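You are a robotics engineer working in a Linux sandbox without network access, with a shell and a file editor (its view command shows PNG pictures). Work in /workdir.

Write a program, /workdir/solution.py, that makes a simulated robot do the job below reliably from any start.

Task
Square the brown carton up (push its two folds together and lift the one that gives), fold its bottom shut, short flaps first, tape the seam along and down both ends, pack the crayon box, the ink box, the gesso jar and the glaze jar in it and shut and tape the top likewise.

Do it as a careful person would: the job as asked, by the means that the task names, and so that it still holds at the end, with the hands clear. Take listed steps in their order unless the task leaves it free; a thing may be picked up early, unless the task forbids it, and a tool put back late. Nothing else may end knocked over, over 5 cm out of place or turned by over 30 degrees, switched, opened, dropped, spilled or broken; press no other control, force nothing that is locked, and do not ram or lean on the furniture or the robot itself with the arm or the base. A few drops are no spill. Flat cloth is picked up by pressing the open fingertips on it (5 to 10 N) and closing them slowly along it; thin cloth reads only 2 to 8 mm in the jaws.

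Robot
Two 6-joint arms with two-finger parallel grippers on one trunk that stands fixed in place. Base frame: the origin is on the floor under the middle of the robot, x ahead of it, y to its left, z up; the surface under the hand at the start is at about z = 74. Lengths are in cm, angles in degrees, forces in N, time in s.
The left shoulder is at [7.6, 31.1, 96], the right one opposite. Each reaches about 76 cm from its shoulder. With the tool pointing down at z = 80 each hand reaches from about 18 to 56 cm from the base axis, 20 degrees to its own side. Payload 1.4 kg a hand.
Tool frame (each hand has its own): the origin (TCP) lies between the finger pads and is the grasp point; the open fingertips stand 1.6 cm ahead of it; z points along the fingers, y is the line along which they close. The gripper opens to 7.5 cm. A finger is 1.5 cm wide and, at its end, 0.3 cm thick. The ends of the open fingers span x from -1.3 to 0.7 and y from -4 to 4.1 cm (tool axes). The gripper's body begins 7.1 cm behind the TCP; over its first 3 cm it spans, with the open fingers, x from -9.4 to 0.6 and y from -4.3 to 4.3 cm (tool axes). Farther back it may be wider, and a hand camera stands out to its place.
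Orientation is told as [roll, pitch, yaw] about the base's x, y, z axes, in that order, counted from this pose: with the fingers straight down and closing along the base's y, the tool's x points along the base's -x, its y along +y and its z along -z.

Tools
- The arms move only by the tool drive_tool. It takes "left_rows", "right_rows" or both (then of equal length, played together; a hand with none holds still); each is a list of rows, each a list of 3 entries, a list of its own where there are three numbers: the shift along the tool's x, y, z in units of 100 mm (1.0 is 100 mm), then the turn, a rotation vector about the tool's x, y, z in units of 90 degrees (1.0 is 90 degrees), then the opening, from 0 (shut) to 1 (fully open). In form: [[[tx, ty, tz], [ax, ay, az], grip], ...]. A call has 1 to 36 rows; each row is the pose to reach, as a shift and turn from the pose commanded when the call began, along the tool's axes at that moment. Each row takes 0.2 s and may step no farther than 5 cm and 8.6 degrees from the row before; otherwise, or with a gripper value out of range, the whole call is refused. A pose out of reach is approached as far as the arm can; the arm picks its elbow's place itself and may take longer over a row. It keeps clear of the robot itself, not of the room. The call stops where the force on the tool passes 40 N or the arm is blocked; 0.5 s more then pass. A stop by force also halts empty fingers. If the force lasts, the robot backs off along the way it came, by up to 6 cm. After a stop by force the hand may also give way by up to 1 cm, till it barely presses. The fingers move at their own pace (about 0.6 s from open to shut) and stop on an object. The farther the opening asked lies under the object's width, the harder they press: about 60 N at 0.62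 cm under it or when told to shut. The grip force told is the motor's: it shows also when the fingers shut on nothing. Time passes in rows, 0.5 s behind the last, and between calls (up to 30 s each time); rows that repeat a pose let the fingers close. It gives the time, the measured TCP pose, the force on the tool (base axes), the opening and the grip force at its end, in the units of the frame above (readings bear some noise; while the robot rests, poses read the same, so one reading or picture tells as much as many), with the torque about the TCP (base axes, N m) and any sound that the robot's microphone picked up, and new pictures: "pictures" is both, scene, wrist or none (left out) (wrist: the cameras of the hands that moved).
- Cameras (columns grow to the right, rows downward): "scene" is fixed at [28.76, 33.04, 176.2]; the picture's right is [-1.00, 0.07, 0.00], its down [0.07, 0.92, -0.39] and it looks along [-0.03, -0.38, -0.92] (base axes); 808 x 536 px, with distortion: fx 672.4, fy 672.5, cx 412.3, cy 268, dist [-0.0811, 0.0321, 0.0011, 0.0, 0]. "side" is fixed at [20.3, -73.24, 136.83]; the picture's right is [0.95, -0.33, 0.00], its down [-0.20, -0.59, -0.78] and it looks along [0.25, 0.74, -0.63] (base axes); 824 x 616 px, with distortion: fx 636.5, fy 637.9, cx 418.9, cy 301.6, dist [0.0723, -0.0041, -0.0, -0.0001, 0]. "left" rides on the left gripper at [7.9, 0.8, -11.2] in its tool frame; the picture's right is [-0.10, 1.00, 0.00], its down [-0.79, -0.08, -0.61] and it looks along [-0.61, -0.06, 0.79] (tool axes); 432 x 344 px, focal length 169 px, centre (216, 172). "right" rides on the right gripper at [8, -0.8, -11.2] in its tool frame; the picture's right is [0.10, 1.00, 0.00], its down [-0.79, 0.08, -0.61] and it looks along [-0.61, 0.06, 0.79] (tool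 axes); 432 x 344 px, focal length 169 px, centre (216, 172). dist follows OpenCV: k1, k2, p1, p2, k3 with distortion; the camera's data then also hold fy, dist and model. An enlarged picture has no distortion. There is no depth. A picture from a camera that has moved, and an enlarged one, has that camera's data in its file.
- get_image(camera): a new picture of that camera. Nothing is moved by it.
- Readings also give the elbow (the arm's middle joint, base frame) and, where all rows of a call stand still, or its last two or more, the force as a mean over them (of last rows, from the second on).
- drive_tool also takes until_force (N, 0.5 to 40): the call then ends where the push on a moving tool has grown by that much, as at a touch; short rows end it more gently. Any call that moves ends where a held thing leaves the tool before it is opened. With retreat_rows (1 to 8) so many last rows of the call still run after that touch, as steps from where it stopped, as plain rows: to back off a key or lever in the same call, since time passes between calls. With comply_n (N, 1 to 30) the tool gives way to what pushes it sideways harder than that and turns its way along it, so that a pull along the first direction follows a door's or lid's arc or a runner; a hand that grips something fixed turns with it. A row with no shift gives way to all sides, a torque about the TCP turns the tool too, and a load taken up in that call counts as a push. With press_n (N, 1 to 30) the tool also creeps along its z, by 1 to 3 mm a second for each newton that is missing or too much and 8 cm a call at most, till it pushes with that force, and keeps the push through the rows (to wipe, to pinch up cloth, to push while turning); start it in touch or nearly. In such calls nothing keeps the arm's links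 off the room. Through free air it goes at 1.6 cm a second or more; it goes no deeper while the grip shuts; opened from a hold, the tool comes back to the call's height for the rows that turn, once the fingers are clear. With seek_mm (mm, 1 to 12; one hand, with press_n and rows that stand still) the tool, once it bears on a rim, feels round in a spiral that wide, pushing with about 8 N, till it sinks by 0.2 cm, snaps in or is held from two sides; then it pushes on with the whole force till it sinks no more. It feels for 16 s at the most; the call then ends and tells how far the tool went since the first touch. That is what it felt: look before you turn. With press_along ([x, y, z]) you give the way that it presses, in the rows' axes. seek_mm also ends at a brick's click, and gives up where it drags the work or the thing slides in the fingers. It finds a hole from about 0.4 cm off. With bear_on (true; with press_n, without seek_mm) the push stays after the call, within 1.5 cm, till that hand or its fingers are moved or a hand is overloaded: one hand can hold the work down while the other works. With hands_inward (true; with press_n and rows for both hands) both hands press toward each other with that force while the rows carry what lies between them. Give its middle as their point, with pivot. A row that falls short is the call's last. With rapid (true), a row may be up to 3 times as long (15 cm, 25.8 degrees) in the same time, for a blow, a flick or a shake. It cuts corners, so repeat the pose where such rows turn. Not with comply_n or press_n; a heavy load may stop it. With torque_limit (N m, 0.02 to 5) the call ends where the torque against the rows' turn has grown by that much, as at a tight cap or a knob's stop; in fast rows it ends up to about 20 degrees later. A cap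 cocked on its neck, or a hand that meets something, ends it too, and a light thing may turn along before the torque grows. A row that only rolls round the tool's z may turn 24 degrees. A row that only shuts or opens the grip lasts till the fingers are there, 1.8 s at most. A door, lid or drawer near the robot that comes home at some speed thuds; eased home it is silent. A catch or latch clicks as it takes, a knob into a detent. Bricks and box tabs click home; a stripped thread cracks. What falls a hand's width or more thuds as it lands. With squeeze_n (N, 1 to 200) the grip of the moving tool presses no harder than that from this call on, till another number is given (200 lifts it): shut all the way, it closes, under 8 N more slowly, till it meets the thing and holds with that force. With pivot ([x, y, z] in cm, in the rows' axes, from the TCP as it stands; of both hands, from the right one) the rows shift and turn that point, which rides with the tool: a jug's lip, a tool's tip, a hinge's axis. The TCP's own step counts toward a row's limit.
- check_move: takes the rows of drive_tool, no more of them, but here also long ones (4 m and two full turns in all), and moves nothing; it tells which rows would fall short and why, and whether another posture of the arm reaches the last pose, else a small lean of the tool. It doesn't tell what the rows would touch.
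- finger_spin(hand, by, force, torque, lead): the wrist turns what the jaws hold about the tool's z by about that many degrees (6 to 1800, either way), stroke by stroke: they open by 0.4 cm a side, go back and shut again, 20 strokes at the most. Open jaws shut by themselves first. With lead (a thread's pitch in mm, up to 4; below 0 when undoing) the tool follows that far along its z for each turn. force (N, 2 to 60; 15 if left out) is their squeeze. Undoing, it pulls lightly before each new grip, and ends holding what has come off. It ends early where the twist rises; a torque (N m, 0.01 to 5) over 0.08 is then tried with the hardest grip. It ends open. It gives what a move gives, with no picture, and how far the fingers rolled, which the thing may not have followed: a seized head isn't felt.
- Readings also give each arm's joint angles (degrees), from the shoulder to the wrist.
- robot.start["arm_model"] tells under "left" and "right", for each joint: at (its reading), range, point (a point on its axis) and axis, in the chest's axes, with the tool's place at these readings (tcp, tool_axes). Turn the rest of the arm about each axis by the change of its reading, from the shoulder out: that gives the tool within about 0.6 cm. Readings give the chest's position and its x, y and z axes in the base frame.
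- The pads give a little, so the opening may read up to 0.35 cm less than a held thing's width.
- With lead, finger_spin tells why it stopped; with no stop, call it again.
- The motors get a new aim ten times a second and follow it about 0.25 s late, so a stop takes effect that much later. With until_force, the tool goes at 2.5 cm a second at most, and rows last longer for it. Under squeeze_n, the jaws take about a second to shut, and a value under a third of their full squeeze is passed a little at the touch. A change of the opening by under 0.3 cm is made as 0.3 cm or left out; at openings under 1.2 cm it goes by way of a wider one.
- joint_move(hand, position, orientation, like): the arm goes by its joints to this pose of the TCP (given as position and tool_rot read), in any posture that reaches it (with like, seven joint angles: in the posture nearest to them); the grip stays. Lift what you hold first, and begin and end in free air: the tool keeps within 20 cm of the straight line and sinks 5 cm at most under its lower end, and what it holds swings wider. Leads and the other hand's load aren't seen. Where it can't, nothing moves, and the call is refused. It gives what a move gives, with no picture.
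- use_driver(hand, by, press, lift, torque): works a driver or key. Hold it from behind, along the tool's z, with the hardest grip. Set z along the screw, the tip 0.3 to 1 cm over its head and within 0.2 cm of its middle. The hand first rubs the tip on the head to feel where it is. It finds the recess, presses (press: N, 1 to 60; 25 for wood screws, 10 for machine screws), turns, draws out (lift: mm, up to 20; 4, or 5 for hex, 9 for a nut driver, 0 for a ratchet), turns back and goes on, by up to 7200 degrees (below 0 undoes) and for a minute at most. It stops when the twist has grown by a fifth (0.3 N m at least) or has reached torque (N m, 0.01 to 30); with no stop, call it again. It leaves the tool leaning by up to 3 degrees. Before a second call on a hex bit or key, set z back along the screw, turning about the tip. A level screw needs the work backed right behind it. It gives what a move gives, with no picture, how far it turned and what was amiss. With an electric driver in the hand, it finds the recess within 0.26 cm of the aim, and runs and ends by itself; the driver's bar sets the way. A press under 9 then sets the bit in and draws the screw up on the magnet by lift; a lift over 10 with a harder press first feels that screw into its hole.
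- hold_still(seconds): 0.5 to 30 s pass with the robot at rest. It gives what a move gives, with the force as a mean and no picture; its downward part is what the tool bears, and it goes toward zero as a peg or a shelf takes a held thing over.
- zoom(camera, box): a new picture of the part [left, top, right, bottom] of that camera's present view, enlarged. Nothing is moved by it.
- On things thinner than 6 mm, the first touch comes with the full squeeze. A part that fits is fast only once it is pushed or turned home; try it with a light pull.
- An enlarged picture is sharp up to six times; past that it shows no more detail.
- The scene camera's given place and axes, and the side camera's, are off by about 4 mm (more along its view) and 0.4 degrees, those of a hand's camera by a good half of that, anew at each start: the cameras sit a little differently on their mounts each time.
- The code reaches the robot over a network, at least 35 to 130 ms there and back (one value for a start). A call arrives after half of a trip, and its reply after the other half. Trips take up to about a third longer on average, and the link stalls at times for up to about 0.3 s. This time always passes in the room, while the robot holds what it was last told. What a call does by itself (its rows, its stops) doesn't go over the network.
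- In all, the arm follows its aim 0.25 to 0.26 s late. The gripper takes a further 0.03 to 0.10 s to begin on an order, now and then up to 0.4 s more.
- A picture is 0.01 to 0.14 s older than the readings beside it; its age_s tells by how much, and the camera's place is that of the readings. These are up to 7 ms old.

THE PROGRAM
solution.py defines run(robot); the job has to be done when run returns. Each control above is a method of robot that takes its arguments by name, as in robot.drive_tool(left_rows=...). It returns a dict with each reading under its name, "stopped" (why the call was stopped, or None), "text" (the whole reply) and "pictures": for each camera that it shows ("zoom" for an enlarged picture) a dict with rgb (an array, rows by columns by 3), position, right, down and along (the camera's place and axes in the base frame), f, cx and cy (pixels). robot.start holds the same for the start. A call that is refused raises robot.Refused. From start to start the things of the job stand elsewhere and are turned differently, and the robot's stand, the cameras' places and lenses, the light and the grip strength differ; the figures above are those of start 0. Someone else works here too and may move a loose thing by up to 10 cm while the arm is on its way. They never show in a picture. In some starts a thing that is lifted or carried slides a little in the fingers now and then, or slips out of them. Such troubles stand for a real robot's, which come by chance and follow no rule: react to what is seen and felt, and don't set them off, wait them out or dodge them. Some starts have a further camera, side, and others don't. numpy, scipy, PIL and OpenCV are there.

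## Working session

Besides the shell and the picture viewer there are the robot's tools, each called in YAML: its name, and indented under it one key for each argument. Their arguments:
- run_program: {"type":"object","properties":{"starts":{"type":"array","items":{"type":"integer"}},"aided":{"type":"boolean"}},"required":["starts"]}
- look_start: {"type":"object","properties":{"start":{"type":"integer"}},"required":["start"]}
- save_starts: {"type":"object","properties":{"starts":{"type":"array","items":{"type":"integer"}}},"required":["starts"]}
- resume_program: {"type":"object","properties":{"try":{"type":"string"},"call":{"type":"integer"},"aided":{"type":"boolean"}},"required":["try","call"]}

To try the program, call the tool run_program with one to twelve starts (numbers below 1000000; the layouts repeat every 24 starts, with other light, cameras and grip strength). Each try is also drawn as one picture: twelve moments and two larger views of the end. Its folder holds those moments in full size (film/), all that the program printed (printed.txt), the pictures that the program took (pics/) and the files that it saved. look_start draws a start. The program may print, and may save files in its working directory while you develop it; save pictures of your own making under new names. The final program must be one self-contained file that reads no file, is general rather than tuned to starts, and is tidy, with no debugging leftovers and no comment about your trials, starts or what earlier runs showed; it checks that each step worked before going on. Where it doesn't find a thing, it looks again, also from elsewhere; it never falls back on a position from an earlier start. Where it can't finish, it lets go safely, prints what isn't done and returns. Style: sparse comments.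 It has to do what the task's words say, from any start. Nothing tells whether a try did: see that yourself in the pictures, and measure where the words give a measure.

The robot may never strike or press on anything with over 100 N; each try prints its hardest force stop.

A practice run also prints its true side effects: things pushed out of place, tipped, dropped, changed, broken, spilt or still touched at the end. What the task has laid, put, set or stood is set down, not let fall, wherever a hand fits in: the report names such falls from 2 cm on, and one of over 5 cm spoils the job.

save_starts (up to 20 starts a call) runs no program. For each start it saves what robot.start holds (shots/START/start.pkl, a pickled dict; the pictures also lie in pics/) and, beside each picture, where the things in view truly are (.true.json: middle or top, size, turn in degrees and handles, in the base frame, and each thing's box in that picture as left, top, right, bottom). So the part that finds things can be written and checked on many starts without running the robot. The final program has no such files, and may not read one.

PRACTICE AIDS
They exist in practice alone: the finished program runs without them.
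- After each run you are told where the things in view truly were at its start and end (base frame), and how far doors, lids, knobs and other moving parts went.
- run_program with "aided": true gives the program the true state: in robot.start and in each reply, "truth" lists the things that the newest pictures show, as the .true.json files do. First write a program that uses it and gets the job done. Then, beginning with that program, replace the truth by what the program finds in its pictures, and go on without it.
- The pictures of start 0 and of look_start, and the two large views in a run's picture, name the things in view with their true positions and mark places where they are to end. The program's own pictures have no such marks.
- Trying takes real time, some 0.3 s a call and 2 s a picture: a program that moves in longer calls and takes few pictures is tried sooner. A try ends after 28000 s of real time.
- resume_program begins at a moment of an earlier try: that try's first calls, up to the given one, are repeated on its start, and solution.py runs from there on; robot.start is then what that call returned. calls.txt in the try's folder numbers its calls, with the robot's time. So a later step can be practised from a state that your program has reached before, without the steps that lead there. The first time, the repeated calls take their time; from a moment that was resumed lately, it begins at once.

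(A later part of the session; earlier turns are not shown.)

```bash
cd /workdir && wc -l src/*.py dev/*.py && cat src/a_geometry.py
```

```text
   227 src/a_geometry.py
   215 src/b_view.py
   177 src/c_rig.py
   108 src/d_calibrate.py
   115 src/e_things.py
   199 src/f_bench.py
   204 src/g_fold.py
   134 src/h_tape.py
    54 src/k_job.py
    34 dev/body.py
   134 dev/bot.py
    36 dev/cam.py
    72 dev/dry.py
    18 dev/e1.py
    27 dev/e10.py
    18 dev/e11.py
     7 dev/e12.py
    13 dev/e13.py
    15 dev/e2.py
     9 dev/e3.py
    55 dev/e4.py
    33 dev/e5.py
    25 dev/e6.py
    35 dev/e7.py
    38 dev/e8.py
    24 dev/e9.py
     6 dev/ed.py
   141 dev/extra.py
    17 dev/h_step.py
    10 dev/harvest.py
   119 dev/kin.py
     6 dev/lg.py
    31 dev/lib.py
    34 dev/mk.py
    11 dev/mk2.py
    15 dev/off.py
    17 dev/ov.py
   135 dev/tail.py
    16 dev/x1.py
  2584 total
"""Squares up a carton, tapes its bottom, packs the paint kit in it and tapes the top.

Lengths are in cm, angles in degrees, forces in N. Poses are 4 x 4 matrices in the base frame,
as the cameras see it once arms and cameras have been calibrated against each other.
"""
from itertools import product

import cv2
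import numpy as np
from scipy import ndimage
from scipy.spatial.transform import Rotation

EX, EY, EZ = np.eye(3)
ZERO = np.zeros(3)
DOWN = np.diag([-1.0, 1.0, -1.0])
SIGN = {'left': 1.0, 'right': -1.0}
OTHER = {'left': 'right', 'right': 'left'}


class Trouble(Exception):
    """A step did not go as planned."""


# ---------------------------------------------------------------- geometry

def norm(v):
    return np.linalg.norm(v, axis=-1)


def unit(v):
    return np.asarray(v, float) / norm(v)[..., None]


def sin(a):
    return np.sin(np.radians(a))


def cos(a):
    return np.cos(np.radians(a))


def bearing(v):
    return np.degrees(np.arctan2(v[1], v[0]))


def wrap(a, period=360.0):
    return (a + period / 2) % period - period / 2


def rot(axis, angle=1.0):
    return cv2.Rodrigues(np.asarray(axis, float) * np.radians(angle))[0]


def rotvec(R):
    return np.degrees(Rotation.from_matrix(R).as_rotvec())


def pose(p=(0, 0, 0), R=np.eye(3)):
    T = np.eye(4)
    T[:3, :3], T[:3, 3] = R, p
    return T


def level(p, yaw=0.0):
    return pose(p, rot(EZ, yaw))


def nudge(x):
    return pose(x[:3], rot(x[3:]))


def inv(T):
    return pose(-T[:3, :3].T @ T[:3, 3], T[:3, :3].T)


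def at(T, p):
    return np.asarray(p, float) @ T[:3, :3].T + T[:3, 3]


def moved(T, shift):
    return pose(T[:3, 3] + shift, T[:3, :3])


def apart(A, B):
    """The distance and the turn between two poses."""
    trace = np.trace(A[:3, :3].T @ B[:3, :3])
    return norm(A[:3, 3] - B[:3, 3]), np.degrees(np.arccos(np.clip((trace - 1) / 2, -1, 1)))


def blend(A, B, s):
    return pose(A[:3, 3] * (1 - s) + B[:3, 3] * s, A[:3, :3] @ rot(rotvec(A[:3, :3].T @ B[:3, :3]), s))


def axes(z, x):
    z = unit(z)
    x = unit(x - z * np.dot(x, z))
    return np.column_stack([x, np.cross(z, x), z])


def tool(p, yaw=0.0, pitch=0.0, roll=0.0, twist=0.0, point=(0, 0, 0)):
    """The tool with its `point` at p; from straight down, pitch points it ahead and roll to the left."""
    R = rot(EZ, yaw) @ rot(EY, -pitch) @ rot(EX, roll) @ DOWN @ rot(EZ, twist)
    return pose(p - R @ point, R)


def carried(T, balls):
    return np.column_stack([at(T, balls[:, :3]), balls[:, 3]])


def beads(a, b, radius, count):
    return np.column_stack([np.linspace(a, b, count), np.full(count, radius)])


def ball_gap(A, B):
    return (norm(A[:, None, :3] - B[None, :, :3]) - A[:, None, 3] - B[None, :, 3]).min()


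class Block:
    """A box to keep clear of."""

    def __init__(self, T, low, high):
        self.back, self.low, self.high = inv(T), np.array(low, float), np.array(high, float)

    def gap(self, balls):
        P = at(self.back, balls[:, :3])
        out = np.maximum(self.low - P, P - self.high)
        return (norm(np.maximum(out, 0)) + np.minimum(out.max(1), 0) - balls[:, 3]).min()


# ---------------------------------------------------------------- arms

FINGER = np.array([(0, 0.15, 1.1, 0.55), (-0.6, 0.4, -0.6, 1.0), (-0.8, 0.7, -2.6, 1.3), (-3.0, 0.7, -2.8, 1.2),
                   (-1.0, 1.2, -5.2, 1.6), (-5.0, 1.0, -4.8, 1.5), (-8.2, 1.2, -6.2, 1.7)])
PALM = np.array([(x, y, -8.2, 2.0) for x in (-7.6, -4.4, -1.2) for y in (-2.6, 2.6)]
                + [(-4.4, 0, -12, 3.2), (-4.4, 0, -16.6, 3.8), (8.5, 0, -12, 2.4), (5, 0, -13.2, 1.2), (1.5, 0, -14, 1.2)])
SPAN = 7.5
TIP = np.array([0, 0, 1.6])


def hand_balls(grip):
    finger = FINGER + [0, grip * SPAN / 2, 0, 0]
    return np.vstack([finger, finger * [1, -1, 1, 1], PALM])


class Arm:
    """Kinematics, softness and calibration of one arm. Joints: turn, shoulder, elbow, pitch, swing, roll."""
    UPPER, FORE, BEND, WRIST, HAND, OFFSET = 26.4, 25.22, 13.76, 7.39, 16.64, 4.39
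    LOW = np.array([-148.0, -88, 24, -88, 2, -118])
    HIGH = np.array([173.0, 118, 175, 88, 178, 118])
    # Degrees per N m: what the motors give, and what gives behind them without showing in the readings.
    GIVE = np.degrees(1 / np.array([350, 350, 350, 13.5, 13.5, 10]))
    FLEX = np.array([0, 0.04, 0.04, 0.25, 0.75, 1.0])

    def __init__(self, side):
        self.sign = -SIGN[side]
        self.base = np.array([6.0, 30.0 * SIGN[side], 96.0])
        self.calibrate(np.zeros(18))

    def calibrate(self, x):
        self.offsets, self.mount = x[:6], nudge(x[6:12])
        self.stand = pose(self.base) @ nudge(x[12:]) @ pose(-self.base)

    def links(self, q):
        """A point on each joint's axis, those axes and the tool, for an ideal arm."""
        s, turned = self.sign, rot(EZ, self.sign * q[0])
        pitched = turned @ rot(EY, q[1] + q[2] + q[3])
        shoulder = self.base + 2.0 * turned[:, 0]
        elbow = shoulder + self.UPPER * turned @ rot(EY, q[1])[:, 2]
        wrist = elbow + self.FORE * turned @ rot(EY, q[1] + q[2] - self.BEND)[:, 2]
        swing = wrist + self.WRIST * pitched[:, 2]
        R = pitched @ rot(EX, s * (q[4] - 90)) @ rot(EZ, s * q[5])
        return (np.array([self.base, shoulder, elbow, wrist, swing, swing]),
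                np.array([s * EZ, *[turned[:, 1]] * 3, s * pitched[:, 0], s * R[:, 2]]),
                pose(swing + R @ [self.OFFSET, 0, self.HAND], R))

    def ideal_joints(self, T):
        s, R = self.sign, T[:3, :3]
        v = T[:3, 3] - R @ [self.OFFSET, 0, self.HAND] - self.base
        M = rot(EZ, -bearing(v)) @ R
        pitch = 110 + wrap(bearing([M[2, 2], M[0, 2]]) - 110)
        out, up = norm(v[:2]) - 2.0 - self.WRIST * sin(pitch), v[2] - self.WRIST * cos(pitch)
        stretch = (out ** 2 + up ** 2 - self.UPPER ** 2 - self.FORE ** 2) / (2 * self.UPPER * self.FORE)
        knee = np.degrees(np.arccos(np.clip(stretch, -1, 1)))
        shoulder = bearing([up, out]) - bearing([self.UPPER + self.FORE * cos(knee), self.FORE * sin(knee)])
        elbow = knee + self.BEND - 100 * max(stretch - 1, 0)
        swing = 90 - s * np.degrees(np.arcsin(np.clip(M[1, 2], -1, 1)))
        return np.array([s * bearing(v), shoulder, elbow, pitch - shoulder - elbow, swing, s * bearing([M[1, 1], M[1, 0]])])

    def joints(self, T):
        return self.ideal_joints(inv(self.stand) @ T)

    def place(self, q):
        return self.stand @ self.links(q)[2]

    def sag(self, q):
        P, A, T = self.links(q)
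        masses = [(1.0, (P[1] + P[2]) / 2, 2), (1.0, (P[2] + P[3]) / 2, 3), (0.5, P[4], 4), (0.9, at(T, [-3, 0, -10]), 6)]
        lever = sum(kg * (p - P) * (np.arange(6) < above)[:, None] for kg, p, above in masses)
        return self.FLEX * 0.0981 * (A[:, 1] * lever[:, 0] - A[:, 0] * lever[:, 1])

    def to_readings(self, T):
        q = self.joints(T)
        return self.links(q - self.offsets - self.sag(q))[2]

    def from_readings(self, T, command=None):
        q = self.ideal_joints(T)
        strain = 0 if command is None else (q - self.ideal_joints(command)) * self.FLEX / self.GIVE
        return self.place(q + self.offsets + self.sag(q + self.offsets) + strain)

    def pushing(self, T, *loads):
        """The aim under which the tool stands at T while it exerts each (force, point of the tool)."""
        q = self.joints(T)
        P, A, U = self.links(q)
        torque = sum((A * np.cross(at(U, point) - P, force)).sum(1) for force, point in loads) / 100
        return self.place(q + (self.GIVE + self.FLEX) * torque)

    def margin(self, q):
        return min(np.minimum(a - self.LOW, self.HIGH - a).min() for a in (q, q - self.offsets))

    def balls(self, q, grip=0.0, load=None):
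        """Hand, load, forearm and, as the last five, the upper arm."""
        P, _, T = self.links(q)
        hand = hand_balls(grip) if load is None else np.vstack([hand_balls(grip), load])
        return carried(self.stand, np.vstack([carried(T, hand), beads(P[4], P[3], 4.2, 3), beads(P[3], P[2], 4.2, 6)[1:],
                                              beads(P[2], P[1], 4.8, 6)[1:]]))
```

```bash
cd /workdir && cat src/c_rig.py
```

```text
# ---------------------------------------------------------------- moving and looking

TRUNK = [Block(np.eye(4), [-15, -42, 0], [13, 42, 92]), Block(np.eye(4), [-9, -6, 0], [3, 6, 200])]
PARK = {'left': tool([22, 58, 100], 40, 20), 'right': tool([22, -55, 100], -40, 20)}


def spaced(last, stations, cm, deg):
    """Steps of at most that size from the hands' last poses through the stations."""
    steps = []
    for station in stations:
        count = int((np.array([apart(last[side], T) for side, T in station.items()]) / [cm, deg]).max()) + 1
        steps += [{side: blend(last[side], T, (i + 1) / count) for side, T in station.items()} for i in range(count)]
        last = station
    return steps


class Rig:
    """The robot, spoken to in calibrated poses."""

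    def __init__(self, robot):
        self.robot, self.now = robot, robot.start
        self.arm = {side: Arm(side) for side in SIGN}
        self.sent = {side: self.reading(side) for side in SIGN}
        self.grip = {side: min(1.0, self.width(side) / SPAN) for side in SIGN}
        self.load, self.weight, self.aims = dict.fromkeys(SIGN), dict.fromkeys(SIGN, (ZERO, ZERO)), {}
        self.adrift = set()
        self.lens = {camera: View(robot.start['pictures'][camera]) for camera in ('scene', *SIGN)}
        self.mount = {side: inv(self.sent[side]) @ self.lens[side].T for side in SIGN}
        self.scene_error = np.eye(4)
        self.heard = ''

    def reading(self, side):
        R = Rotation.from_euler('xyz', self.now[side + '_tool_rot'], degrees=True).as_matrix()
        return pose(self.now[side + '_position'], R @ DOWN)

    def tcp(self, side):
        return self.arm[side].from_readings(self.reading(side), self.sent[side])

    def aim(self, side):
        return self.aims[side] if side in self.aims else self.tcp(side)

    def width(self, side):
        return self.now[side + '_grip_width']

    def balls(self, side, loaded=True):
        arm = self.arm[side]
        return arm.balls(arm.joints(self.tcp(side)), min(1.0, self.width(side) / SPAN), self.load[side] if loaded else None)

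    def play(self, steps, **options):
        """Sends the hands through their poses, a step to a row, bearing what they carry."""
        told = [{side: self.arm[side].to_readings(self.arm[side].pushing(T, self.weight[side])) for side, T in step.items()} for step in steps]
        told, self.heard = spaced(self.sent, told, 4.9, 8.5), ''
        while told:
            batch, told = told[:36], told[36:]
            rows = {side + '_rows': [[(D[:3, 3] / 10).tolist(), (rotvec(D[:3, :3]) / 90).tolist(), float(self.grip[side])]
                                     for D in (inv(self.sent[side]) @ step[side] for step in batch)] for side in batch[0]}
            try:
                self.now = self.robot.drive_tool(pictures='none', **rows, **options)
            except self.robot.Refused as refusal:
                raise Trouble(f'a move was refused: {refusal}')
            self.heard += str(self.now.get('heard') or '')
            if self.now['stopped'] or 'out of reach' in self.now['text']:
                self.sent.update({side: self.reading(side) for side in batch[0]})
                self.aims.update({side: self.tcp(side) for side in batch[0]})
                self.adrift = set(SIGN)
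                raise Trouble(f'a move was cut short: {self.now["stopped"] or "out of reach"}')
            self.sent.update(batch[-1])
        self.aims.update(steps[-1])

    def glide(self, *stations, cm=2.5, deg=6.0, rest=0, **options):
        """Straight moves through the stations, each a pose for one hand or both."""
        for station in stations:
            for side, T in station.items():
                if self.arm[side].margin(self.arm[side].joints(T)) < 0:
                    raise Trouble(f'a pose is out of reach of the {side} arm')
        steps = spaced({side: self.aim(side) for side in SIGN}, stations, cm, deg)
        self.play(steps + steps[-1:] * rest, **options)

    def settle(self, poses, points, within=0.07):
        """Corrects the aims until each hand's point stands where its pose has it. Returns the corrections."""
        trims = dict.fromkeys(poses, ZERO)
        for _ in range(6):
            self.glide({side: moved(T, trims[side]) for side, T in poses.items()}, cm=1.0, rest=1)
            misses = {side: at(T, points[side]) - at(self.tcp(side), points[side]) for side, T in poses.items()}
            if all(abs(miss[2]) < within and norm(miss) < 3 * within for miss in misses.values()):
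                break
            trims = {side: np.clip(trims[side] + 0.8 * misses[side], -1.2, 1.2) for side in poses}
        return trims

    def jaws(self, side, grip, **options):
        self.grip[side] = grip
        self.play([{side: self.aim(side)}] * 2, **options)
        return self.width(side)

    def wait(self, seconds):
        self.now = self.robot.hold_still(seconds=seconds)

    def clearance(self, side, q, blocks, other=None, grip=None, load=None):
        balls = self.arm[side].balls(q, self.grip[side] if grip is None else grip, self.load[side] if load is None else load)
        gaps = [block.gap(balls) for block in blocks] + [block.gap(balls[:-5]) - 1 for block in TRUNK]
        return min(gaps + ([] if other is None else [ball_gap(balls, other) - 1.5]))

    def route(self, side, start, goal, blocks):
        """Postures that lead round the blocks and the other arm."""
        arm, other = self.arm[side], self.balls(OTHER[side]) + [0, 0, 0, 3.5]
        room = lambda q: self.clearance(side, q, blocks, other)
        ends = [(q, room(q)) for q in (start, goal)]
        need = lambda q: min([3.0] + [gap - 0.3 + 0.06 * norm(q - end) for end, gap in ends])

        def free(a, b):
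            shares = np.linspace(0, 1, int(abs(b - a).max() / 2.5) + 2)[1:]
            return all(room(q) >= need(q) for q in a + np.outer(shares, b - a))

        if free(start, goal):
            return [start, goal]
        random, trees = np.random.default_rng(0), ([[start]], [[goal]])
        for attempt in range(1500):
            tree, far = trees[attempt % 2], trees[1 - attempt % 2]
            q = start + (goal - start) * random.random() + random.normal(size=6) * min(45, 10 + attempt / 4)
            branch = min(tree, key=lambda b: norm(b[-1] - q))
            q = branch[-1] + (q - branch[-1]) * min(1, 40 / norm(q - branch[-1]))
            if arm.margin(q) > 5 and free(branch[-1], q):
                tree.append(branch + [q])
                link = min(far, key=lambda b: norm(b[-1] - q))
                if free(q, link[-1]):
                    way = (tree[-1] + link[::-1])[::1 if attempt % 2 == 0 else -1]
                    short, i = way[:1], 0
                    while i < len(way) - 1:
                        i = next(j for j in range(len(way) - 1, i, -1) if j == i + 1 or free(way[i], way[j]))
                        short.append(way[i])
                    return short
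        raise Trouble(f'the {side} arm finds no free way')

    def travel(self, side, T, blocks, cm=3.8, deg=7.5):
        arm = self.arm[side]
        if arm.margin(arm.joints(T)) < 0:
            raise Trouble(f'a pose is out of reach of the {side} arm')
        way = self.route(side, arm.joints(self.aim(side)), arm.joints(T), blocks)
        path = []
        for a, b in zip(way, way[1:]):
            probe = [arm.place(q) for q in np.linspace(a, b, 11)]
            count = int(10 * (np.array([apart(A, B) for A, B in zip(probe, probe[1:])]) / [cm, deg]).max()) + 1
            path += [arm.place(q) for q in np.linspace(a, b, count + 1)[1:]]
        self.play([{side: T} for T in path + path[-1:]])
        if side in self.adrift:
            self.anchor(side)

    def anchor(self, side):
        """After a stop the pose that the arm was last told is unknown; an absolute move sets it anew."""
        T = self.sent[side]
        angles = Rotation.from_matrix(T[:3, :3] @ DOWN).as_euler('xyz', degrees=True)
        try:
            self.now = self.robot.joint_move(hand=side, position=T[:3, 3].tolist(), orientation=angles.tolist(),
                                             like=list(self.now[side + '_joint angles']))
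            self.adrift.discard(side)
        except self.robot.Refused:
            pass

    def camera_pose(self, camera):
        if camera == 'scene':
            return self.lens[camera].T @ self.scene_error
        return self.tcp(camera) @ self.mount[camera] @ self.arm[camera].mount

    def view(self, camera, target=None, radius=None):
        """A new picture; with a target, enlarged to that radius round it."""
        T = self.camera_pose(camera)
        if target is None:
            picture = self.robot.get_image(camera=camera)['pictures'][camera]
        else:
            whole = self.lens[camera].at(T)
            half = np.clip(radius * whole.scale(target) / whole.size[1], 0.08, 0.5) * whole.size
            middle = np.clip(whole.pixels(target), half, whole.size - half)
            box = np.r_[middle - half, middle + half].astype(int).tolist()
            picture = self.robot.zoom(camera=camera, box=box)['pictures']['zoom']
        return View(picture, T, np.vstack([self.balls(side, False) for side in SIGN]))
```

```bash
cd /workdir && cat src/e_things.py
```

```text
# ---------------------------------------------------------------- the things

class Thing:
    """Something that rests on the table. Its state `x` begins with x, y, yaw and the table's height."""

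    def __init__(self, name, parts, colour, top, spin):
        self.name, self.solids, self.colour, self.top, self.spin = name, parts, colour, top, spin
        self.x = np.zeros(4)
        self.steps = [1, 1, spin, 0]

    def frame(self, x=None):
        x = self.x if x is None else x
        return level([x[0], x[1], x[3]], x[2])

    def parts(self, x=None):
        return [(solid, self.frame(x) @ T) for solid, T in self.solids]

    def shape(self, x=None, screens=()):
        return Shape(self.parts(x), screens)

    def fit(self, views, reach, turn, screens=(), steps=None):
        """The state near the known one that suits the pictures best, and how well it does."""
        build = lambda x: self.shape(x, screens)
        views = clearest(build(self.x), views, 5)
        x = sweep(build, self.x, views[:3], reach, turn if self.spin else 0, self.spin or 1)
        x = refine(build, x, views, steps or self.steps)
        edge, colour, sight = build(x).quality(views)
        return x, edge * (sight > 0.25) + 0.25 * min(colour, 0)


def box(name, size, colour):
    half = np.array(size) / 2
    return Thing(name, [(slab(-half, half, colour, 0.5), pose(half * EZ))], colour, size[2], 10)


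def jar(name, colour):
    return Thing(name, [(drum((0, 0), 2.5, 0, 4, colour, 0.5), np.eye(4))], colour, 4.0, 0)


def leaflet():
    return Thing('leaflet', [(slab((0, -21, -0.3), (30.2, 21, 0), None, 1.5), pose(R=rot(EY, -60)))], None, 26.2, 3)


# The tape gun about the middle of its roll, x from the handle toward the roller.
HANDLE, ROLLER, GUN_RISE = np.array([-12.6, -2.6, 0.0]), np.array([10.55, -6.0, 0.0]), 2.8
GUN_SOLIDS = [slab(HANDLE - [6.4, 0.98, 1.55], HANDLE + [6.4, 0.98, 1.7], 'red', 0.7), drum((0, 0), 5.35, -2.4, 2.4, 'tape', 0.7),
              drum((0, 0), 3.77, -2.5, 2.5, 'red', 0.7), drum(ROLLER[:2], 1.15, -2.45, 2.45, 'dark', 0.5)]
GUN_BALLS = np.array([(x, -2.6, 0, 2.0) for x in (-17.4, -14.6, -11.6, -8.6, -5.6)]
                     + [(3 * cos(a), 3 * sin(a), 0, 2.9) for a in range(0, 360, 52)]
                     + [(*p, z, 1.5) for p in ((6.4, -4.1), (6.4, -1.6), (10.3, -5.6)) for z in (-1.5, 1.4)] + [(9.4, -3.4, -1.7, 1.1)])


def tape_gun():
    return Thing('tape gun', [(solid, pose(GUN_RISE * EZ)) for solid in GUN_SOLIDS], 'red', 5.3, 4)


LENGTH, WIDTH, HEIGHT, FLAP, BOARD = 22.0, 16.0, 10.1, 8.0, 0.35
FAR, RIGHT, NEAR, LEFT = range(4)
SHORT, LONG = (LEFT, RIGHT), (NEAR, FAR)
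WALLS = {size: slab((0, -HEIGHT / 2, 0), (size, HEIGHT / 2, BOARD), 'card', 1.0) for size in (LENGTH, WIDTH)}
FLAPS = {size: slab((0.3, 0, 0), (size - 0.3, FLAP, BOARD), 'card', 1.0) for size in (LENGTH, WIDTH)}


class Carton(Thing):
    """Its state goes on with the corner's angle (90 is square) and how far each upper flap is folded in.

    While it lies on its side, the flaps that point away from the robot count as the upper ones.
    """

    def __init__(self):
        super().__init__('carton', [], 'card', 1.0, 3)
        self.x = np.array([0, 0, 0, 0, 2.0, 0, 0, 0, 0])
        self.lying, self.lower = True, np.zeros(4)
        self.steps = [1, 1, 3, 0, 4, 0, 0, 0, 0]

    def frame(self, x=None):
        """About its middle: y along it, z through it toward the upper flaps."""
        x = self.x if x is None else x
        if self.lying:
            return super().frame(x) @ pose((BOARD + WIDTH / 2 * sin(x[4])) * EZ, rot(EY, 90))
        return super().frame(x) @ pose((HEIGHT / 2 + max(BOARD, FLAP * cos(self.lower[FAR]))) * EZ)

    def rim(self):
        return self.frame() @ pose(HEIGHT / 2 * EZ)

    def parts(self, x=None):
        x = self.x if x is None else x
        across = np.array([-sin(x[4]), -cos(x[4]), 0]) * WIDTH
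        T, start, parts = self.frame(x), (LENGTH * EY - across) / 2, []
        for side, size, up, down in zip((-LENGTH * EY, across, LENGTH * EY, -across), (LENGTH, WIDTH) * 2, x[5:], self.lower):
            wall = T @ pose(start, np.column_stack([unit(side), -EZ, np.cross(EZ, unit(side))]))
            hinge = HEIGHT / 2 - (BOARD if size == WIDTH else 0)
            parts += [(WALLS[size], wall), (FLAPS[size], wall @ pose([0, hinge, 0], rot(EX, -down))),
                      (FLAPS[size], wall @ pose([size, -hinge, 0], rot(EZ, 180) @ rot(EX, -up)))]
            start = start + side
        return parts

    def bent(self, flaps, angle):
        """Its shape with some upper flaps at another angle."""
        x = self.x.copy()
        x[[5 + flap for flap in flaps]] = angle
        return self.shape(x)

    def scan(self, views, index, values):
        """Sets one angle of the state to whichever of the values suits the pictures best."""
        trials = np.tile(self.x, (len(values), 1))
        trials[:, index] = values
        self.x = max(trials, key=lambda x: self.shape(x).score(views, 0.3)[0])

    def tip_over(self):
        if self.lying:
            self.x[4:], self.lower = [180 - self.x[4], *self.lower], self.x[5:].copy()
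        self.lying = not self.lying
```

```bash
cd /workdir && cat src/f_bench.py
```

```text
# ---------------------------------------------------------------- the bench: what is where

UNSEEN = [Block(np.eye(4), [15, -100, 0], [150, 100, 80]), Block(pose([53, 0, 74], rot(EY, 30)), [0, -60, 0], [20, 25, 34])]
FOUND = 0.3


def choose(options, merit, enough, what):
    """The first option that is good enough, else the best one."""
    best = (-np.inf, None)
    for option in options:
        best = max(best, (merit(option), option), key=lambda entry: entry[0])
        if best[0] >= enough:
            break
    if best[0] < -1:
        raise Trouble(f'there is no room or reach to {what}')
    return best[1]


class Touched:
    """A shape that the fingertips may touch, and the rest of the arm not."""

    def __init__(self, shape):
        self.gap = lambda balls: shape.gap(balls[balls[:, 3] > 1.05])


class Bench:
    def __init__(self, robot):
        self.rig = Rig(robot)
        self.carton, self.gun, self.leaflet = Carton(), tape_gun(), leaflet()
        self.loose = [box('crayon box', (10.5, 5.0, 2.4), 'blue'), box('ink box', (9.5, 4.5, 3.6), 'red'),
                      jar('gesso jar', 'white'), jar('glaze jar', 'yellow')]
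        self.table, self.mat, self.front = 74.0, None, None

    def survey(self):
        views = calibrate(self.rig, UNSEEN)
        votes, grid = colour_plan(views, 'mat', self.table)
        cells = np.argwhere(ndimage.binary_opening(votes > 0.6))[:, ::-1].astype(np.int32)
        if len(cells) < 300:
            raise Trouble('the mat is not to be seen')
        self.mat = cv2.fillConvexPoly(np.zeros(votes.shape, np.uint8), cv2.convexHull(cells), 1) > 0
        self.front = grid[self.mat][:, 0].min()
        things = [self.carton, self.gun, *self.loose]
        for thing in things:
            self.discover(thing, views)
        self.table = np.median([thing.fit(views, 0, 0, steps=[*thing.steps[:3], 1])[0][3] for thing in things[1:]]) + 0.05
        self.leaflet.x[:2] = self.front + 31, grid[self.mat][:, 1].mean()
        for thing in things + [self.leaflet]:
            thing.x[3] = self.table
        self.leaflet.x, quality = self.leaflet.fit(views, 12, 15)
        if quality < FOUND:
            self.see(self.leaflet)
        self.gun_home = self.gun.x.copy()

    def others(self, thing):
        return [other for other in [self.carton, self.gun, *self.loose] if other is not thing and other.x[3]]

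    def fit(self, thing, views, reach, turn):
        """Like the thing's own fit, but minding what hides it and where the others are."""
        x, quality = thing.fit(views, reach, turn, self.carton.parts() if self.carton in self.others(thing) else [])
        return x, quality * all(norm(x[:2] - other.x[:2]) > 3 for other in self.others(thing) if other is not self.carton)

    def discover(self, thing, views):
        """Seeks a thing all over the table, by its colour first."""
        middle = np.array([self.front + 16, -15, self.table])
        for attempt in range(3):
            votes, grid = colour_plan(views, thing.colour, self.table + thing.top)
            for other in self.others(thing):
                votes[(norm(grid[:, :, None] - other.shape().faces[::2, :2]) < 2).any(2)] = 0
            votes = ndimage.uniform_filter(votes * (0.4 + self.mat), (24, 30) if thing is self.carton else 5)
            fits = []
            for _ in range(4):
                thing.x[:4] = *grid.reshape(-1, 2)[votes.argmax()], 0, self.table
                votes[norm(grid - thing.x[:2]) < 7] = 0
                fits.append(self.fit(thing, views, *((7, 60) if thing is self.carton else (3.5, 180))))
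                thing.x, quality = max(fits, key=lambda entry: entry[1])
                if quality > 1.5 * FOUND:
                    break
            if quality > FOUND:
                return
            views = views + self.look_round(middle + [0, 25 * (-1) ** attempt, 0], 45, 30 * attempt)
        raise Trouble(f'the {thing.name} is not to be seen')

    def blocks(self, carton=True):
        """What a travelling hand keeps clear of: the table with all that is low, the leaflet and the carton."""
        if not self.leaflet.x[3]:
            return UNSEEN
        K = self.carton.frame()
        outline = at(inv(K), self.carton.shape().edges)
        blocks = [Block(np.eye(4), [self.front - 3, -100, 0], [150, 100, self.table + 5]), self.board()]
        return blocks + [Block(K, outline.min(0), outline.max(0))] * carton

    def board(self):
        return Block(self.leaflet.frame() @ pose(R=rot(EY, 30)), [0, -21, 0], [25, 21, 30.2])

    def neighbours(self, *others):
        """What a working hand keeps clear of."""
        return [self.board()] + [thing.shape() for thing in [self.gun, self.carton, *self.loose] if thing not in others]

    def merit(self, side, poses, blocks, grip=0.0, other=None, load=None):
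        """The least room, in cm, that these poses leave to the blocks and to the joints' ends."""
        arm = self.rig.arm[side]
        return min(min(arm.margin(q) / 3 - 1, self.rig.clearance(side, q, blocks, other, grip, load)) for q in map(arm.joints, poses))

    def travel(self, side, T):
        self.rig.travel(side, T, self.blocks())

    def watch(self, side, target, swerve=0):
        """Takes a hand to where its camera sees the target past the fingertips."""
        rig, blocks, other = self.rig, self.blocks(), self.rig.balls(OTHER[side]) + [0, 0, 0, 5]
        home = bearing(rig.arm[side].base - target) - SIGN[side] * (20 - swerve)
        options = [tool(target + far * rot(EZ, home + turn) @ rot(EY, slant)[:, 2], home + turn + 180, slant - 14, point=rig.mount[side][:3, 3])
                   for turn in (0, 20, -20, 45, -45, 75, -75) for slant in (45, 35, 55, 25) for far in (40, 34, 46)]
        self.travel(side, choose(options, lambda T: self.merit(side, [T], blocks, rig.grip[side], other), 3, 'look'))

    def look(self, target, radius):
        """Pictures from each camera that has the target before it."""
        rig, views = self.rig, []
        for camera, lens in rig.lens.items():
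            view = lens.at(rig.camera_pose(camera))
            if (abs(view.pixels(target) / view.size - 0.5) < 0.5).all() and (camera == 'scene' or norm(view.eye - target) < 60):
                views.append(rig.view(camera, target, radius))
        return views or [rig.view('scene')]

    def look_round(self, target, radius, swerve=0):
        for side in SIGN:
            if self.rig.load[side] is None and norm(self.rig.arm[side].base - target) < 78:
                self.watch(side, target, swerve)
        return self.look(target, radius)

    def see(self, thing, reach=11, views=None):
        """Finds a thing near where it was, if need be from elsewhere. Returns the pictures that showed it."""
        middle = thing.shape().middle
        radius = reach + norm(thing.shape().edges - middle).max() * 0.8
        views = views or self.look(middle, radius)
        for swerve in (0, 40, -30, None):
            x, quality = self.fit(thing, views, reach, 20 if swerve == 0 else 60)
            if quality > FOUND:
                thing.x = x
                return views
            if swerve is not None:
                views = self.look_round(middle, radius + 10, swerve)
        if not thing.colour:
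            raise Trouble(f'the {thing.name} is not to be seen')
        self.discover(thing, views + [self.rig.view('scene')])
        return views

    def hover(self, thing, poses):
        """Takes hands to their poses(), which depend on where the thing is, until it is seen to have stayed there."""
        for _ in range(4):
            before, aims = thing.frame(), poses()
            for side, T in aims.items():
                self.travel(side, T)
            self.see(thing)
            shift, turn = apart(before, thing.frame())
            if shift < 2 and turn < 10 and all(apart(self.rig.aim(side), T)[0] < 1 for side, T in aims.items()):
                return
        raise Trouble(f'the {thing.name} does not stay in its place')

    def inspect(self, flaps=(), corner=False):
        """Looks the carton over, with the hands out of the way, and measures the angles named."""
        carton = self.carton
        views = self.look_round(carton.shape().middle, 28)
        if corner:
            fits = []
            for carton.x[4] in (90, 70, 45, 20, 2):
                fits.append(carton.fit(views, 12, 21))
            carton.x = max(fits, key=lambda entry: entry[1])[0]
        for _ in range(2):
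            carton.x = carton.fit(views, 9, 21)[0]
            for flap in flaps:
                carton.scan(views, 5 + flap, np.arange(-110, 100, 4))
        self.see(carton, 2, views)
        return views

    def spot(self, yaw, depth):
        """A place for the squared carton, near the arms, that leaves room all round. `depth` is its extent from front to back."""
        others = np.vstack([thing.shape().edges for thing in [self.gun, self.leaflet, *self.loose]])
        others = others[others[:, 2] < self.table + 5.5]
        half = np.array([depth, LENGTH + 1]) / 2

        def worth(p):
            beyond = abs(at(inv(level([*p, 0], yaw)), others)[:, :2]) - half
            room = (norm(np.maximum(beyond, 0)) + np.minimum(beyond.max(1), 0)).min()
            near = p[0] - 9.5 - self.front
            return 4 * min(room, 2) + 0.6 * min(room, 4.5) + 2 * min(near, 0) - 0.4 * norm(p - np.array([41, -12]))

        return np.array([*max(product(np.arange(36.0, 54), np.arange(-28.0, -4)), key=worth), yaw])

    def withdraw(self):
        """Opens the jaws a little and backs empty hands away from what they may touch."""
        rig = self.rig
        for side in SIGN:
            T = rig.tcp(side)
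            if rig.load[side] is None and rig.clearance(side, rig.arm[side].joints(T), self.blocks()) < 1:
                rig.jaws(side, min(1.0, max(rig.grip[side], rig.width(side) / SPAN + 0.15)))
                options = [moved(T, 3 * unit(rise * EZ - T[:3, 2])) for rise in (0.3, 1, 0)]
                rig.glide({side: T}, {side: max(options, key=lambda T: self.merit(side, [T], []))}, cm=1.5)
```

```bash
cd /workdir && cat src/g_fold.py
```

```text
# ---------------------------------------------------------------- squaring, turning and folding

# The corner of the shut fingertips that leads when a hand leans outward.
LEAD = {side: np.array([0.6, -0.3 * sign, 1.6]) for side, sign in SIGN.items()}
TIP_CORNER = 0.28
# Card springs back less the longer it has been held bent.
CREASE = 8.0
note = lambda *a: None


class Folder(Bench):
    fold_trim, taped = 0.3, False

    def push(self, side, T, force, point):
        return self.rig.arm[side].pushing(T, (force, point))

    def square(self):
        """Squeezes the two folds together, follows the right one up and bends it well past square."""
        rig, carton = self.rig, self.carton
        first, error = (2.0 if carton.x[4] < 7 else carton.x[4]), dict.fromkeys(SIGN, 0.0)
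        left_fold = lambda: level(np.r_[carton.x[:2], self.table], carton.x[2]) @ pose((LENGTH + WIDTH * cos(first)) / 2 * EY)

        def fold(side, corner):
            if side == 'left':
                return np.array([0, np.interp(corner, [10, 90], [0, 0.3]), np.interp(corner, [70, 105], [0.42, 0.55])])
            wall = WIDTH - np.interp(corner, [20, 60], [0, 0.4])
            return np.array([0, -LENGTH - wall * cos(corner), BOARD + wall * sin(corner) + self.fold_trim])

        def finger(side, W, corner, out, up, stance):
            along, lean, pitch = stance
            lean += np.interp(corner, [70, 105], [0, 42 - lean]) * (side == 'left')
            p = fold(side, corner) + [along, SIGN[side] * out, up + error[side]]
            return W @ pose(p, rot(EX, -SIGN[side] * lean)) @ tool(ZERO, pitch=pitch, point=LEAD[side])

        def choose_stance():
            blocks, places = self.neighbours(carton), ((first, 1, 0), (first, 1, 8), (75, 0, 0))
            room = lambda stance: min(self.merit(side, [finger(side, left_fold(), *place, stance) for place in places], blocks) for side in SIGN)
            return choose([(along, lean, pitch) for lean in (28, 22) for pitch in (23, 35) for along in (0, -2, 2, -4, 4)],
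                          room, 0.3, 'take the folds')

        def squeezing(W, corner, most=16.0):
            diagonal = fold('left', corner) - fold('right', corner)
            moment = min(12 + corner, 70)
            force = min(most, moment * norm(diagonal) / (LENGTH * WIDTH * sin(corner))) * unit(diagonal)
            if corner > 100:
                way = unit(unit(diagonal) + np.interp(corner, [100, 125], [0, 1]) * (np.array([0, 0.3, -1]) - unit(diagonal)))
                force = way * moment / WIDTH / (way @ [0, sin(corner), cos(corner)])
            forces = {'left': -force[1] * EY, 'right': force}
            return {side: self.push(side, finger(side, W, corner, 0, 0, stance), W[:3, :3] @ forces[side], LEAD[side]) for side in SIGN}

        def tip(side):
            return at(inv(W) @ rig.tcp(side), LEAD[side]) - error[side] * EZ

        rig.grip = dict.fromkeys(SIGN, 0.0)
        self.hover(carton, lambda: {side: finger(side, left_fold(), first, 1, 8, choose_stance()) for side in SIGN})
        W, stance = left_fold(), choose_stance()
        beside = lambda out, up: {side: finger(side, W, first, out, up, stance) for side in SIGN}
        rig.glide(beside(1, 3), beside(1, 0.8), cm=1.5)
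        low = [side for side in SIGN if fold(side, first)[2] < 2]
        for depth in (0.3, 0.1):
            sunk = {side: finger(side, W, first, 1, TIP_CORNER - depth - fold(side, first)[2], stance) for side in low}
            rig.glide({side: self.push(side, sunk[side], -3 * EZ, LEAD[side]) for side in low}, cm=0.4, rest=1)
            error.update({side: error[side] + tip(side)[2] - TIP_CORNER for side in low})
            note('touch', error, rig.now['left_contact_force'], rig.now['right_contact_force'])
        rig.glide(beside(1, 0.5))
        trims = rig.settle(beside(0.6, 0), LEAD)
        note('settled', tip('left'), tip('right'), trims)
        rig.glide({side: moved(T, trims[side]) for side, T in beside(-0.8, 0).items()}, cm=0.3, rest=1)
        note('touching', tip('left'), tip('right'))
        W = W @ pose(EY * np.mean([tip(side)[1] - fold(side, first)[1] for side in SIGN]))
        half = max(first, 45)
        corners = [first] + [a for a in (3, 4, 5, 6, 7, 8.5, 10, 13, 16, 20, 24, 28, 32, 36, 40, 45) if a > first]
        opening = [squeezing(W, first, 4)] + [squeezing(W, a, min(16, 9 + a)) for a in corners]
        rig.glide(*opening, cm=0.7, rest=1)
        slack = norm(tip('left') - tip('right')) - norm(fold('left', half) - fold('right', half))
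        note('slack', slack)
        if not -4.5 < slack < 1.4:
            rig.glide(*(opening[::-2] if slack > 0 else []), beside(1.5, 0.5), cm=1)
            self.fold_trim += 0.2 if slack > 0 else -0.25
            raise Trouble('the carton did not give' if slack > 0 else 'a fingertip slipped off its fold')
        x, y, _ = self.spot(0, 2 * FLAP + HEIGHT)
        goal = level([x, min(y + LENGTH / 2, W[1, 3] - 5 * (first < 45)), self.table])
        carton.x[:5] = x, goal[1, 3] - LENGTH / 2, 0, self.table, 90
        rig.glide(*[squeezing(moved(blend(W, goal, s), 0.6 * EZ), half) for s in np.linspace(0, 1, 8)], cm=1, deg=3)
        rig.glide(*[squeezing(goal, a) for a in np.linspace(half, 105, 24)], cm=1, rest=1)
        rig.glide(*[{'left': finger('left', goal, 105, out, up, stance)} for out, up in ((0.5, 0.3), (5, 5), (10, 9))], cm=1.5)
        rig.glide(*[{'right': squeezing(goal, a)['right']} for a in np.linspace(105, 135, 14)], cm=1)
        rig.wait(CREASE)
        back = [blend(finger('right', goal, a, 0, 0, stance), squeezing(goal, a)['right'], (a - 85) / 75) for a in np.linspace(135, 85, 16)]
        rig.glide(*[{'right': T} for T in back + [finger('right', goal, 75, 2, 2, stance)]], cm=1.2)

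    def turn(self, goal, tipping):
        """Takes the carton between two fingertips to the goal (x, y, yaw), if told so tipping it away from the robot."""
        rig, carton = self.rig, self.carton
        outline = at(inv(carton.frame()), carton.shape().edges)
        balance = (cos(carton.x[5:]).mean() - cos(carton.lower).mean()) * 1.25 * EZ
        hold = balance if not tipping else balance - 4.2 * carton.frame()[:3, :3].T @ rot(EZ, carton.x[2]) @ EX
        squeeze = 7

        def hand(side, stance, s, out, lift, force=0.0):
            (pitch, last_pitch), lean, swing = stance
            x, y, yaw = carton.x[:3] + s * (goal - carton.x[:3])
            R = rot(EZ, yaw) @ rot(EY, 90 * s * tipping) @ rot(EZ, -carton.x[2]) @ carton.frame()[:3, :3]
            K, sign = pose([x, y, self.table - (outline @ R[2]).min() + lift], R), SIGN[side]
            # Set a little askew, the fingertips keep an untaped carton from folding flat again.
            p = hold + sign * np.array([0.5 * (not self.taped), LENGTH / 2 + BOARD + out, 0])
            T = tool(at(K, p), yaw + swing, pitch + s * (last_pitch - pitch), -sign * lean, sign * 12, LEAD[side])
            return self.push(side, T, -sign * force * R[:, 1], LEAD[side])

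        def stance(side):
            pitches = [(62, -5), (62, 5), (55, 5), (70, 15), (62, 20), (62, 30)] if tipping else [(p, q) for p in (30, 45, 15, 60) for q in (p, p + 25, p - 25)]
            blocks, places = self.neighbours(carton), [(0, 4, 4), (0, 3, 0), (1, 3, 0)] + [(s, 0, 0.7, squeeze) for s in np.linspace(0, 1, 5)]
            room = lambda stance: self.merit(side, [hand(side, stance, *place) for place in places], blocks)
            return choose(product(pitches, (40, 33, 48), [0]), room, 0.7, 'take the carton')

        rig.grip = dict.fromkeys(SIGN, 0.0)
        self.hover(carton, lambda: {side: hand(side, stance(side), 0, 4, 4) for side in SIGN})
        stances = {side: stance(side) for side in SIGN}
        note('stances', *stances.values())
        hands = lambda *where: {side: hand(side, stances[side], *where) for side in SIGN}
        rig.glide(hands(0, 2.5, 0), cm=1.5)
        rig.glide(hands(0, 0, 0), hands(0, 0, 0, squeeze), cm=0.6, rest=1)
        if abs(norm(np.subtract(*[at(rig.tcp(side), LEAD[side]) for side in SIGN])) - LENGTH) > 2.2:
            raise Trouble('the fingertips missed the carton')
        way = [hands(s, 0, min(0.7, 7 * s) * tipping, squeeze) for s in np.linspace(0, 1, 17)[1:]]
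        end = [hands(1, 0, -0.2, squeeze), hands(1, 0, 0), hands(1, 3, 0)]
        carton.x[:3] = goal
        if tipping:
            carton.tip_over()
        rig.glide(*way, cm=1.2, deg=4)
        rig.glide(*end[:2], cm=0.5)
        rig.glide(*end[2:], cm=1)

    def bend_short_flaps(self, last, rest):
        """Bends both short flaps to the last angle at once, so that the carton stays put, and lets them spring back."""
        rig, carton = self.rig, self.carton
        angles, face = carton.x[[5 + flap for flap in SHORT]], np.sign(last)
        first = angles.min() - 35 * (angles.min() < -25) if face > 0 else angles.max()

        def finger(side, stance, angle, off=0.0, up=0.0, force=0.0):
            sign, rim = SIGN[side], carton.rim()
            pitch, lean, across = stance
            lean += np.interp(angle, [-40, 0, 120], [30, 15, 0]) if face > 0 else -10
            along, normal = np.array([0, -sign * sin(angle), cos(angle)]), np.array([0, sign * cos(angle), sin(angle)])
            point = TIP + 0.6 * max(face * sin(angle), 0) * EX
            p = [across, sign * LENGTH / 2, up - BOARD] + 6.3 * along + face * (BOARD + off) * normal
            return self.push(side, rim @ tool(p, 0, pitch, -sign * lean, point=point), -face * force * rim[:3, :3] @ normal, point)

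        def stance(side):
            blocks = self.neighbours(carton)
            shapes = {a: blocks + [Touched(carton.bent(SHORT, a))] for a in np.linspace(0, last, 4)}
            room = lambda stance: min(self.merit(side, [finger(side, stance, first, *ready)], blocks),
                                      *(self.merit(side, [finger(side, stance, a)], shapes[a]) for a in shapes))
            return choose(product((30, 22, 38, 46), (17, 25, 33), (1, 2.5, -0.5)), room, 0.4, 'bend the short flaps')

        ready = (1.5, 6) if face < 0 else (4, 0) if first > -25 else (0, 0)
        rig.grip = dict.fromkeys(SIGN, 0.0)
        self.hover(carton, lambda: {side: finger(side, stance(side), first, *ready) for side in SIGN})
        stances = {side: stance(side) for side in SIGN}
        note('stances', *stances.values())
        fingers = lambda *where: {side: finger(side, stances[side], *where) for side in SIGN}
        sweep = [fingers(a, 0, 0, min(0.04 * abs(a - angles.mean()), 3)) for a in np.arange(last, first, -8 * face)[::-1]]
        rig.glide(fingers(first, ready[0]), *sweep, cm=1.2)
        rig.wait(CREASE)
        rig.glide(*[fingers(a) for a in np.linspace(last, rest - 20 * face, 5)[1:]], fingers(rest - 20 * face, 0, 6), cm=1.5)
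        carton.x[[5 + flap for flap in SHORT]] = rest

    def flap_pinch(self, rim, flap, angle, out=0.0):
        """The left hand round the left end of a long flap."""
        sign = 1 if flap == FAR else -1
        F = rim @ pose([sign * (WIDTH - BOARD) / 2, 0, 0], rot(EY, -sign * angle))
        return F @ pose([0, 9 + out, 5.5], rot(EX, 20 if flap == FAR else 10) @ axes(-EY, -EZ)) @ pose(-TIP)

    def fold_long_flap(self, flap, goal=None):
        """Bends a long flap in over the short ones; with a goal (x, y, yaw), then draws the carton there by it."""
        rig, carton = self.rig, self.carton
        first = carton.x[5 + flap]
        pinch = lambda angle, out=0.0: {'left': self.flap_pinch(carton.rim(), flap, angle, out)}
        holder = lambda back: {'right': carton.rim() @ tool([2.3, 0, -1.2], 0, 28, point=TIP + [0.6, 0, back])}
        holding = max(carton.x[5 + FAR], carton.x[5 + NEAR]) < 25
        rig.grip = {'left': 0.5, 'right': 1.0}
        self.hover(carton, lambda: {**pinch(first, 6), **(holder(11.5) if holding else {})})
        rig.glide(pinch(first), cm=1.5)
        if not 0.05 < rig.jaws('left', 0.0, squeeze_n=40) < 0.9:
            raise Trouble('the fingers missed the flap')
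        if holding:
            rig.glide(holder(6), cm=2)
            rig.glide(holder(0), cm=0.7)
            rig.glide(*map(pinch, np.linspace(first, 47, 8)), cm=0.7)
            rig.glide(holder(13), cm=2)
        rig.glide(*map(pinch, np.linspace(47 if holding else first, 78, 8)), cm=0.7)
        rig.wait(CREASE)
        rig.glide(*map(pinch, np.linspace(78, 42, 6)), cm=0.8)
        carton.x[5 + flap] = 42
        if goal is not None:
            stations, start = [], carton.x[:3].copy()
            for s in np.linspace(0, 1, 9):
                carton.x[:3] = start + s * (goal - start)
                stations.append(pinch(42))
            rig.glide(*stations, cm=1.2, deg=3, rest=1)
        rig.jaws('left', 0.3)
        rig.glide(pinch(42, 6), cm=1.5)
```

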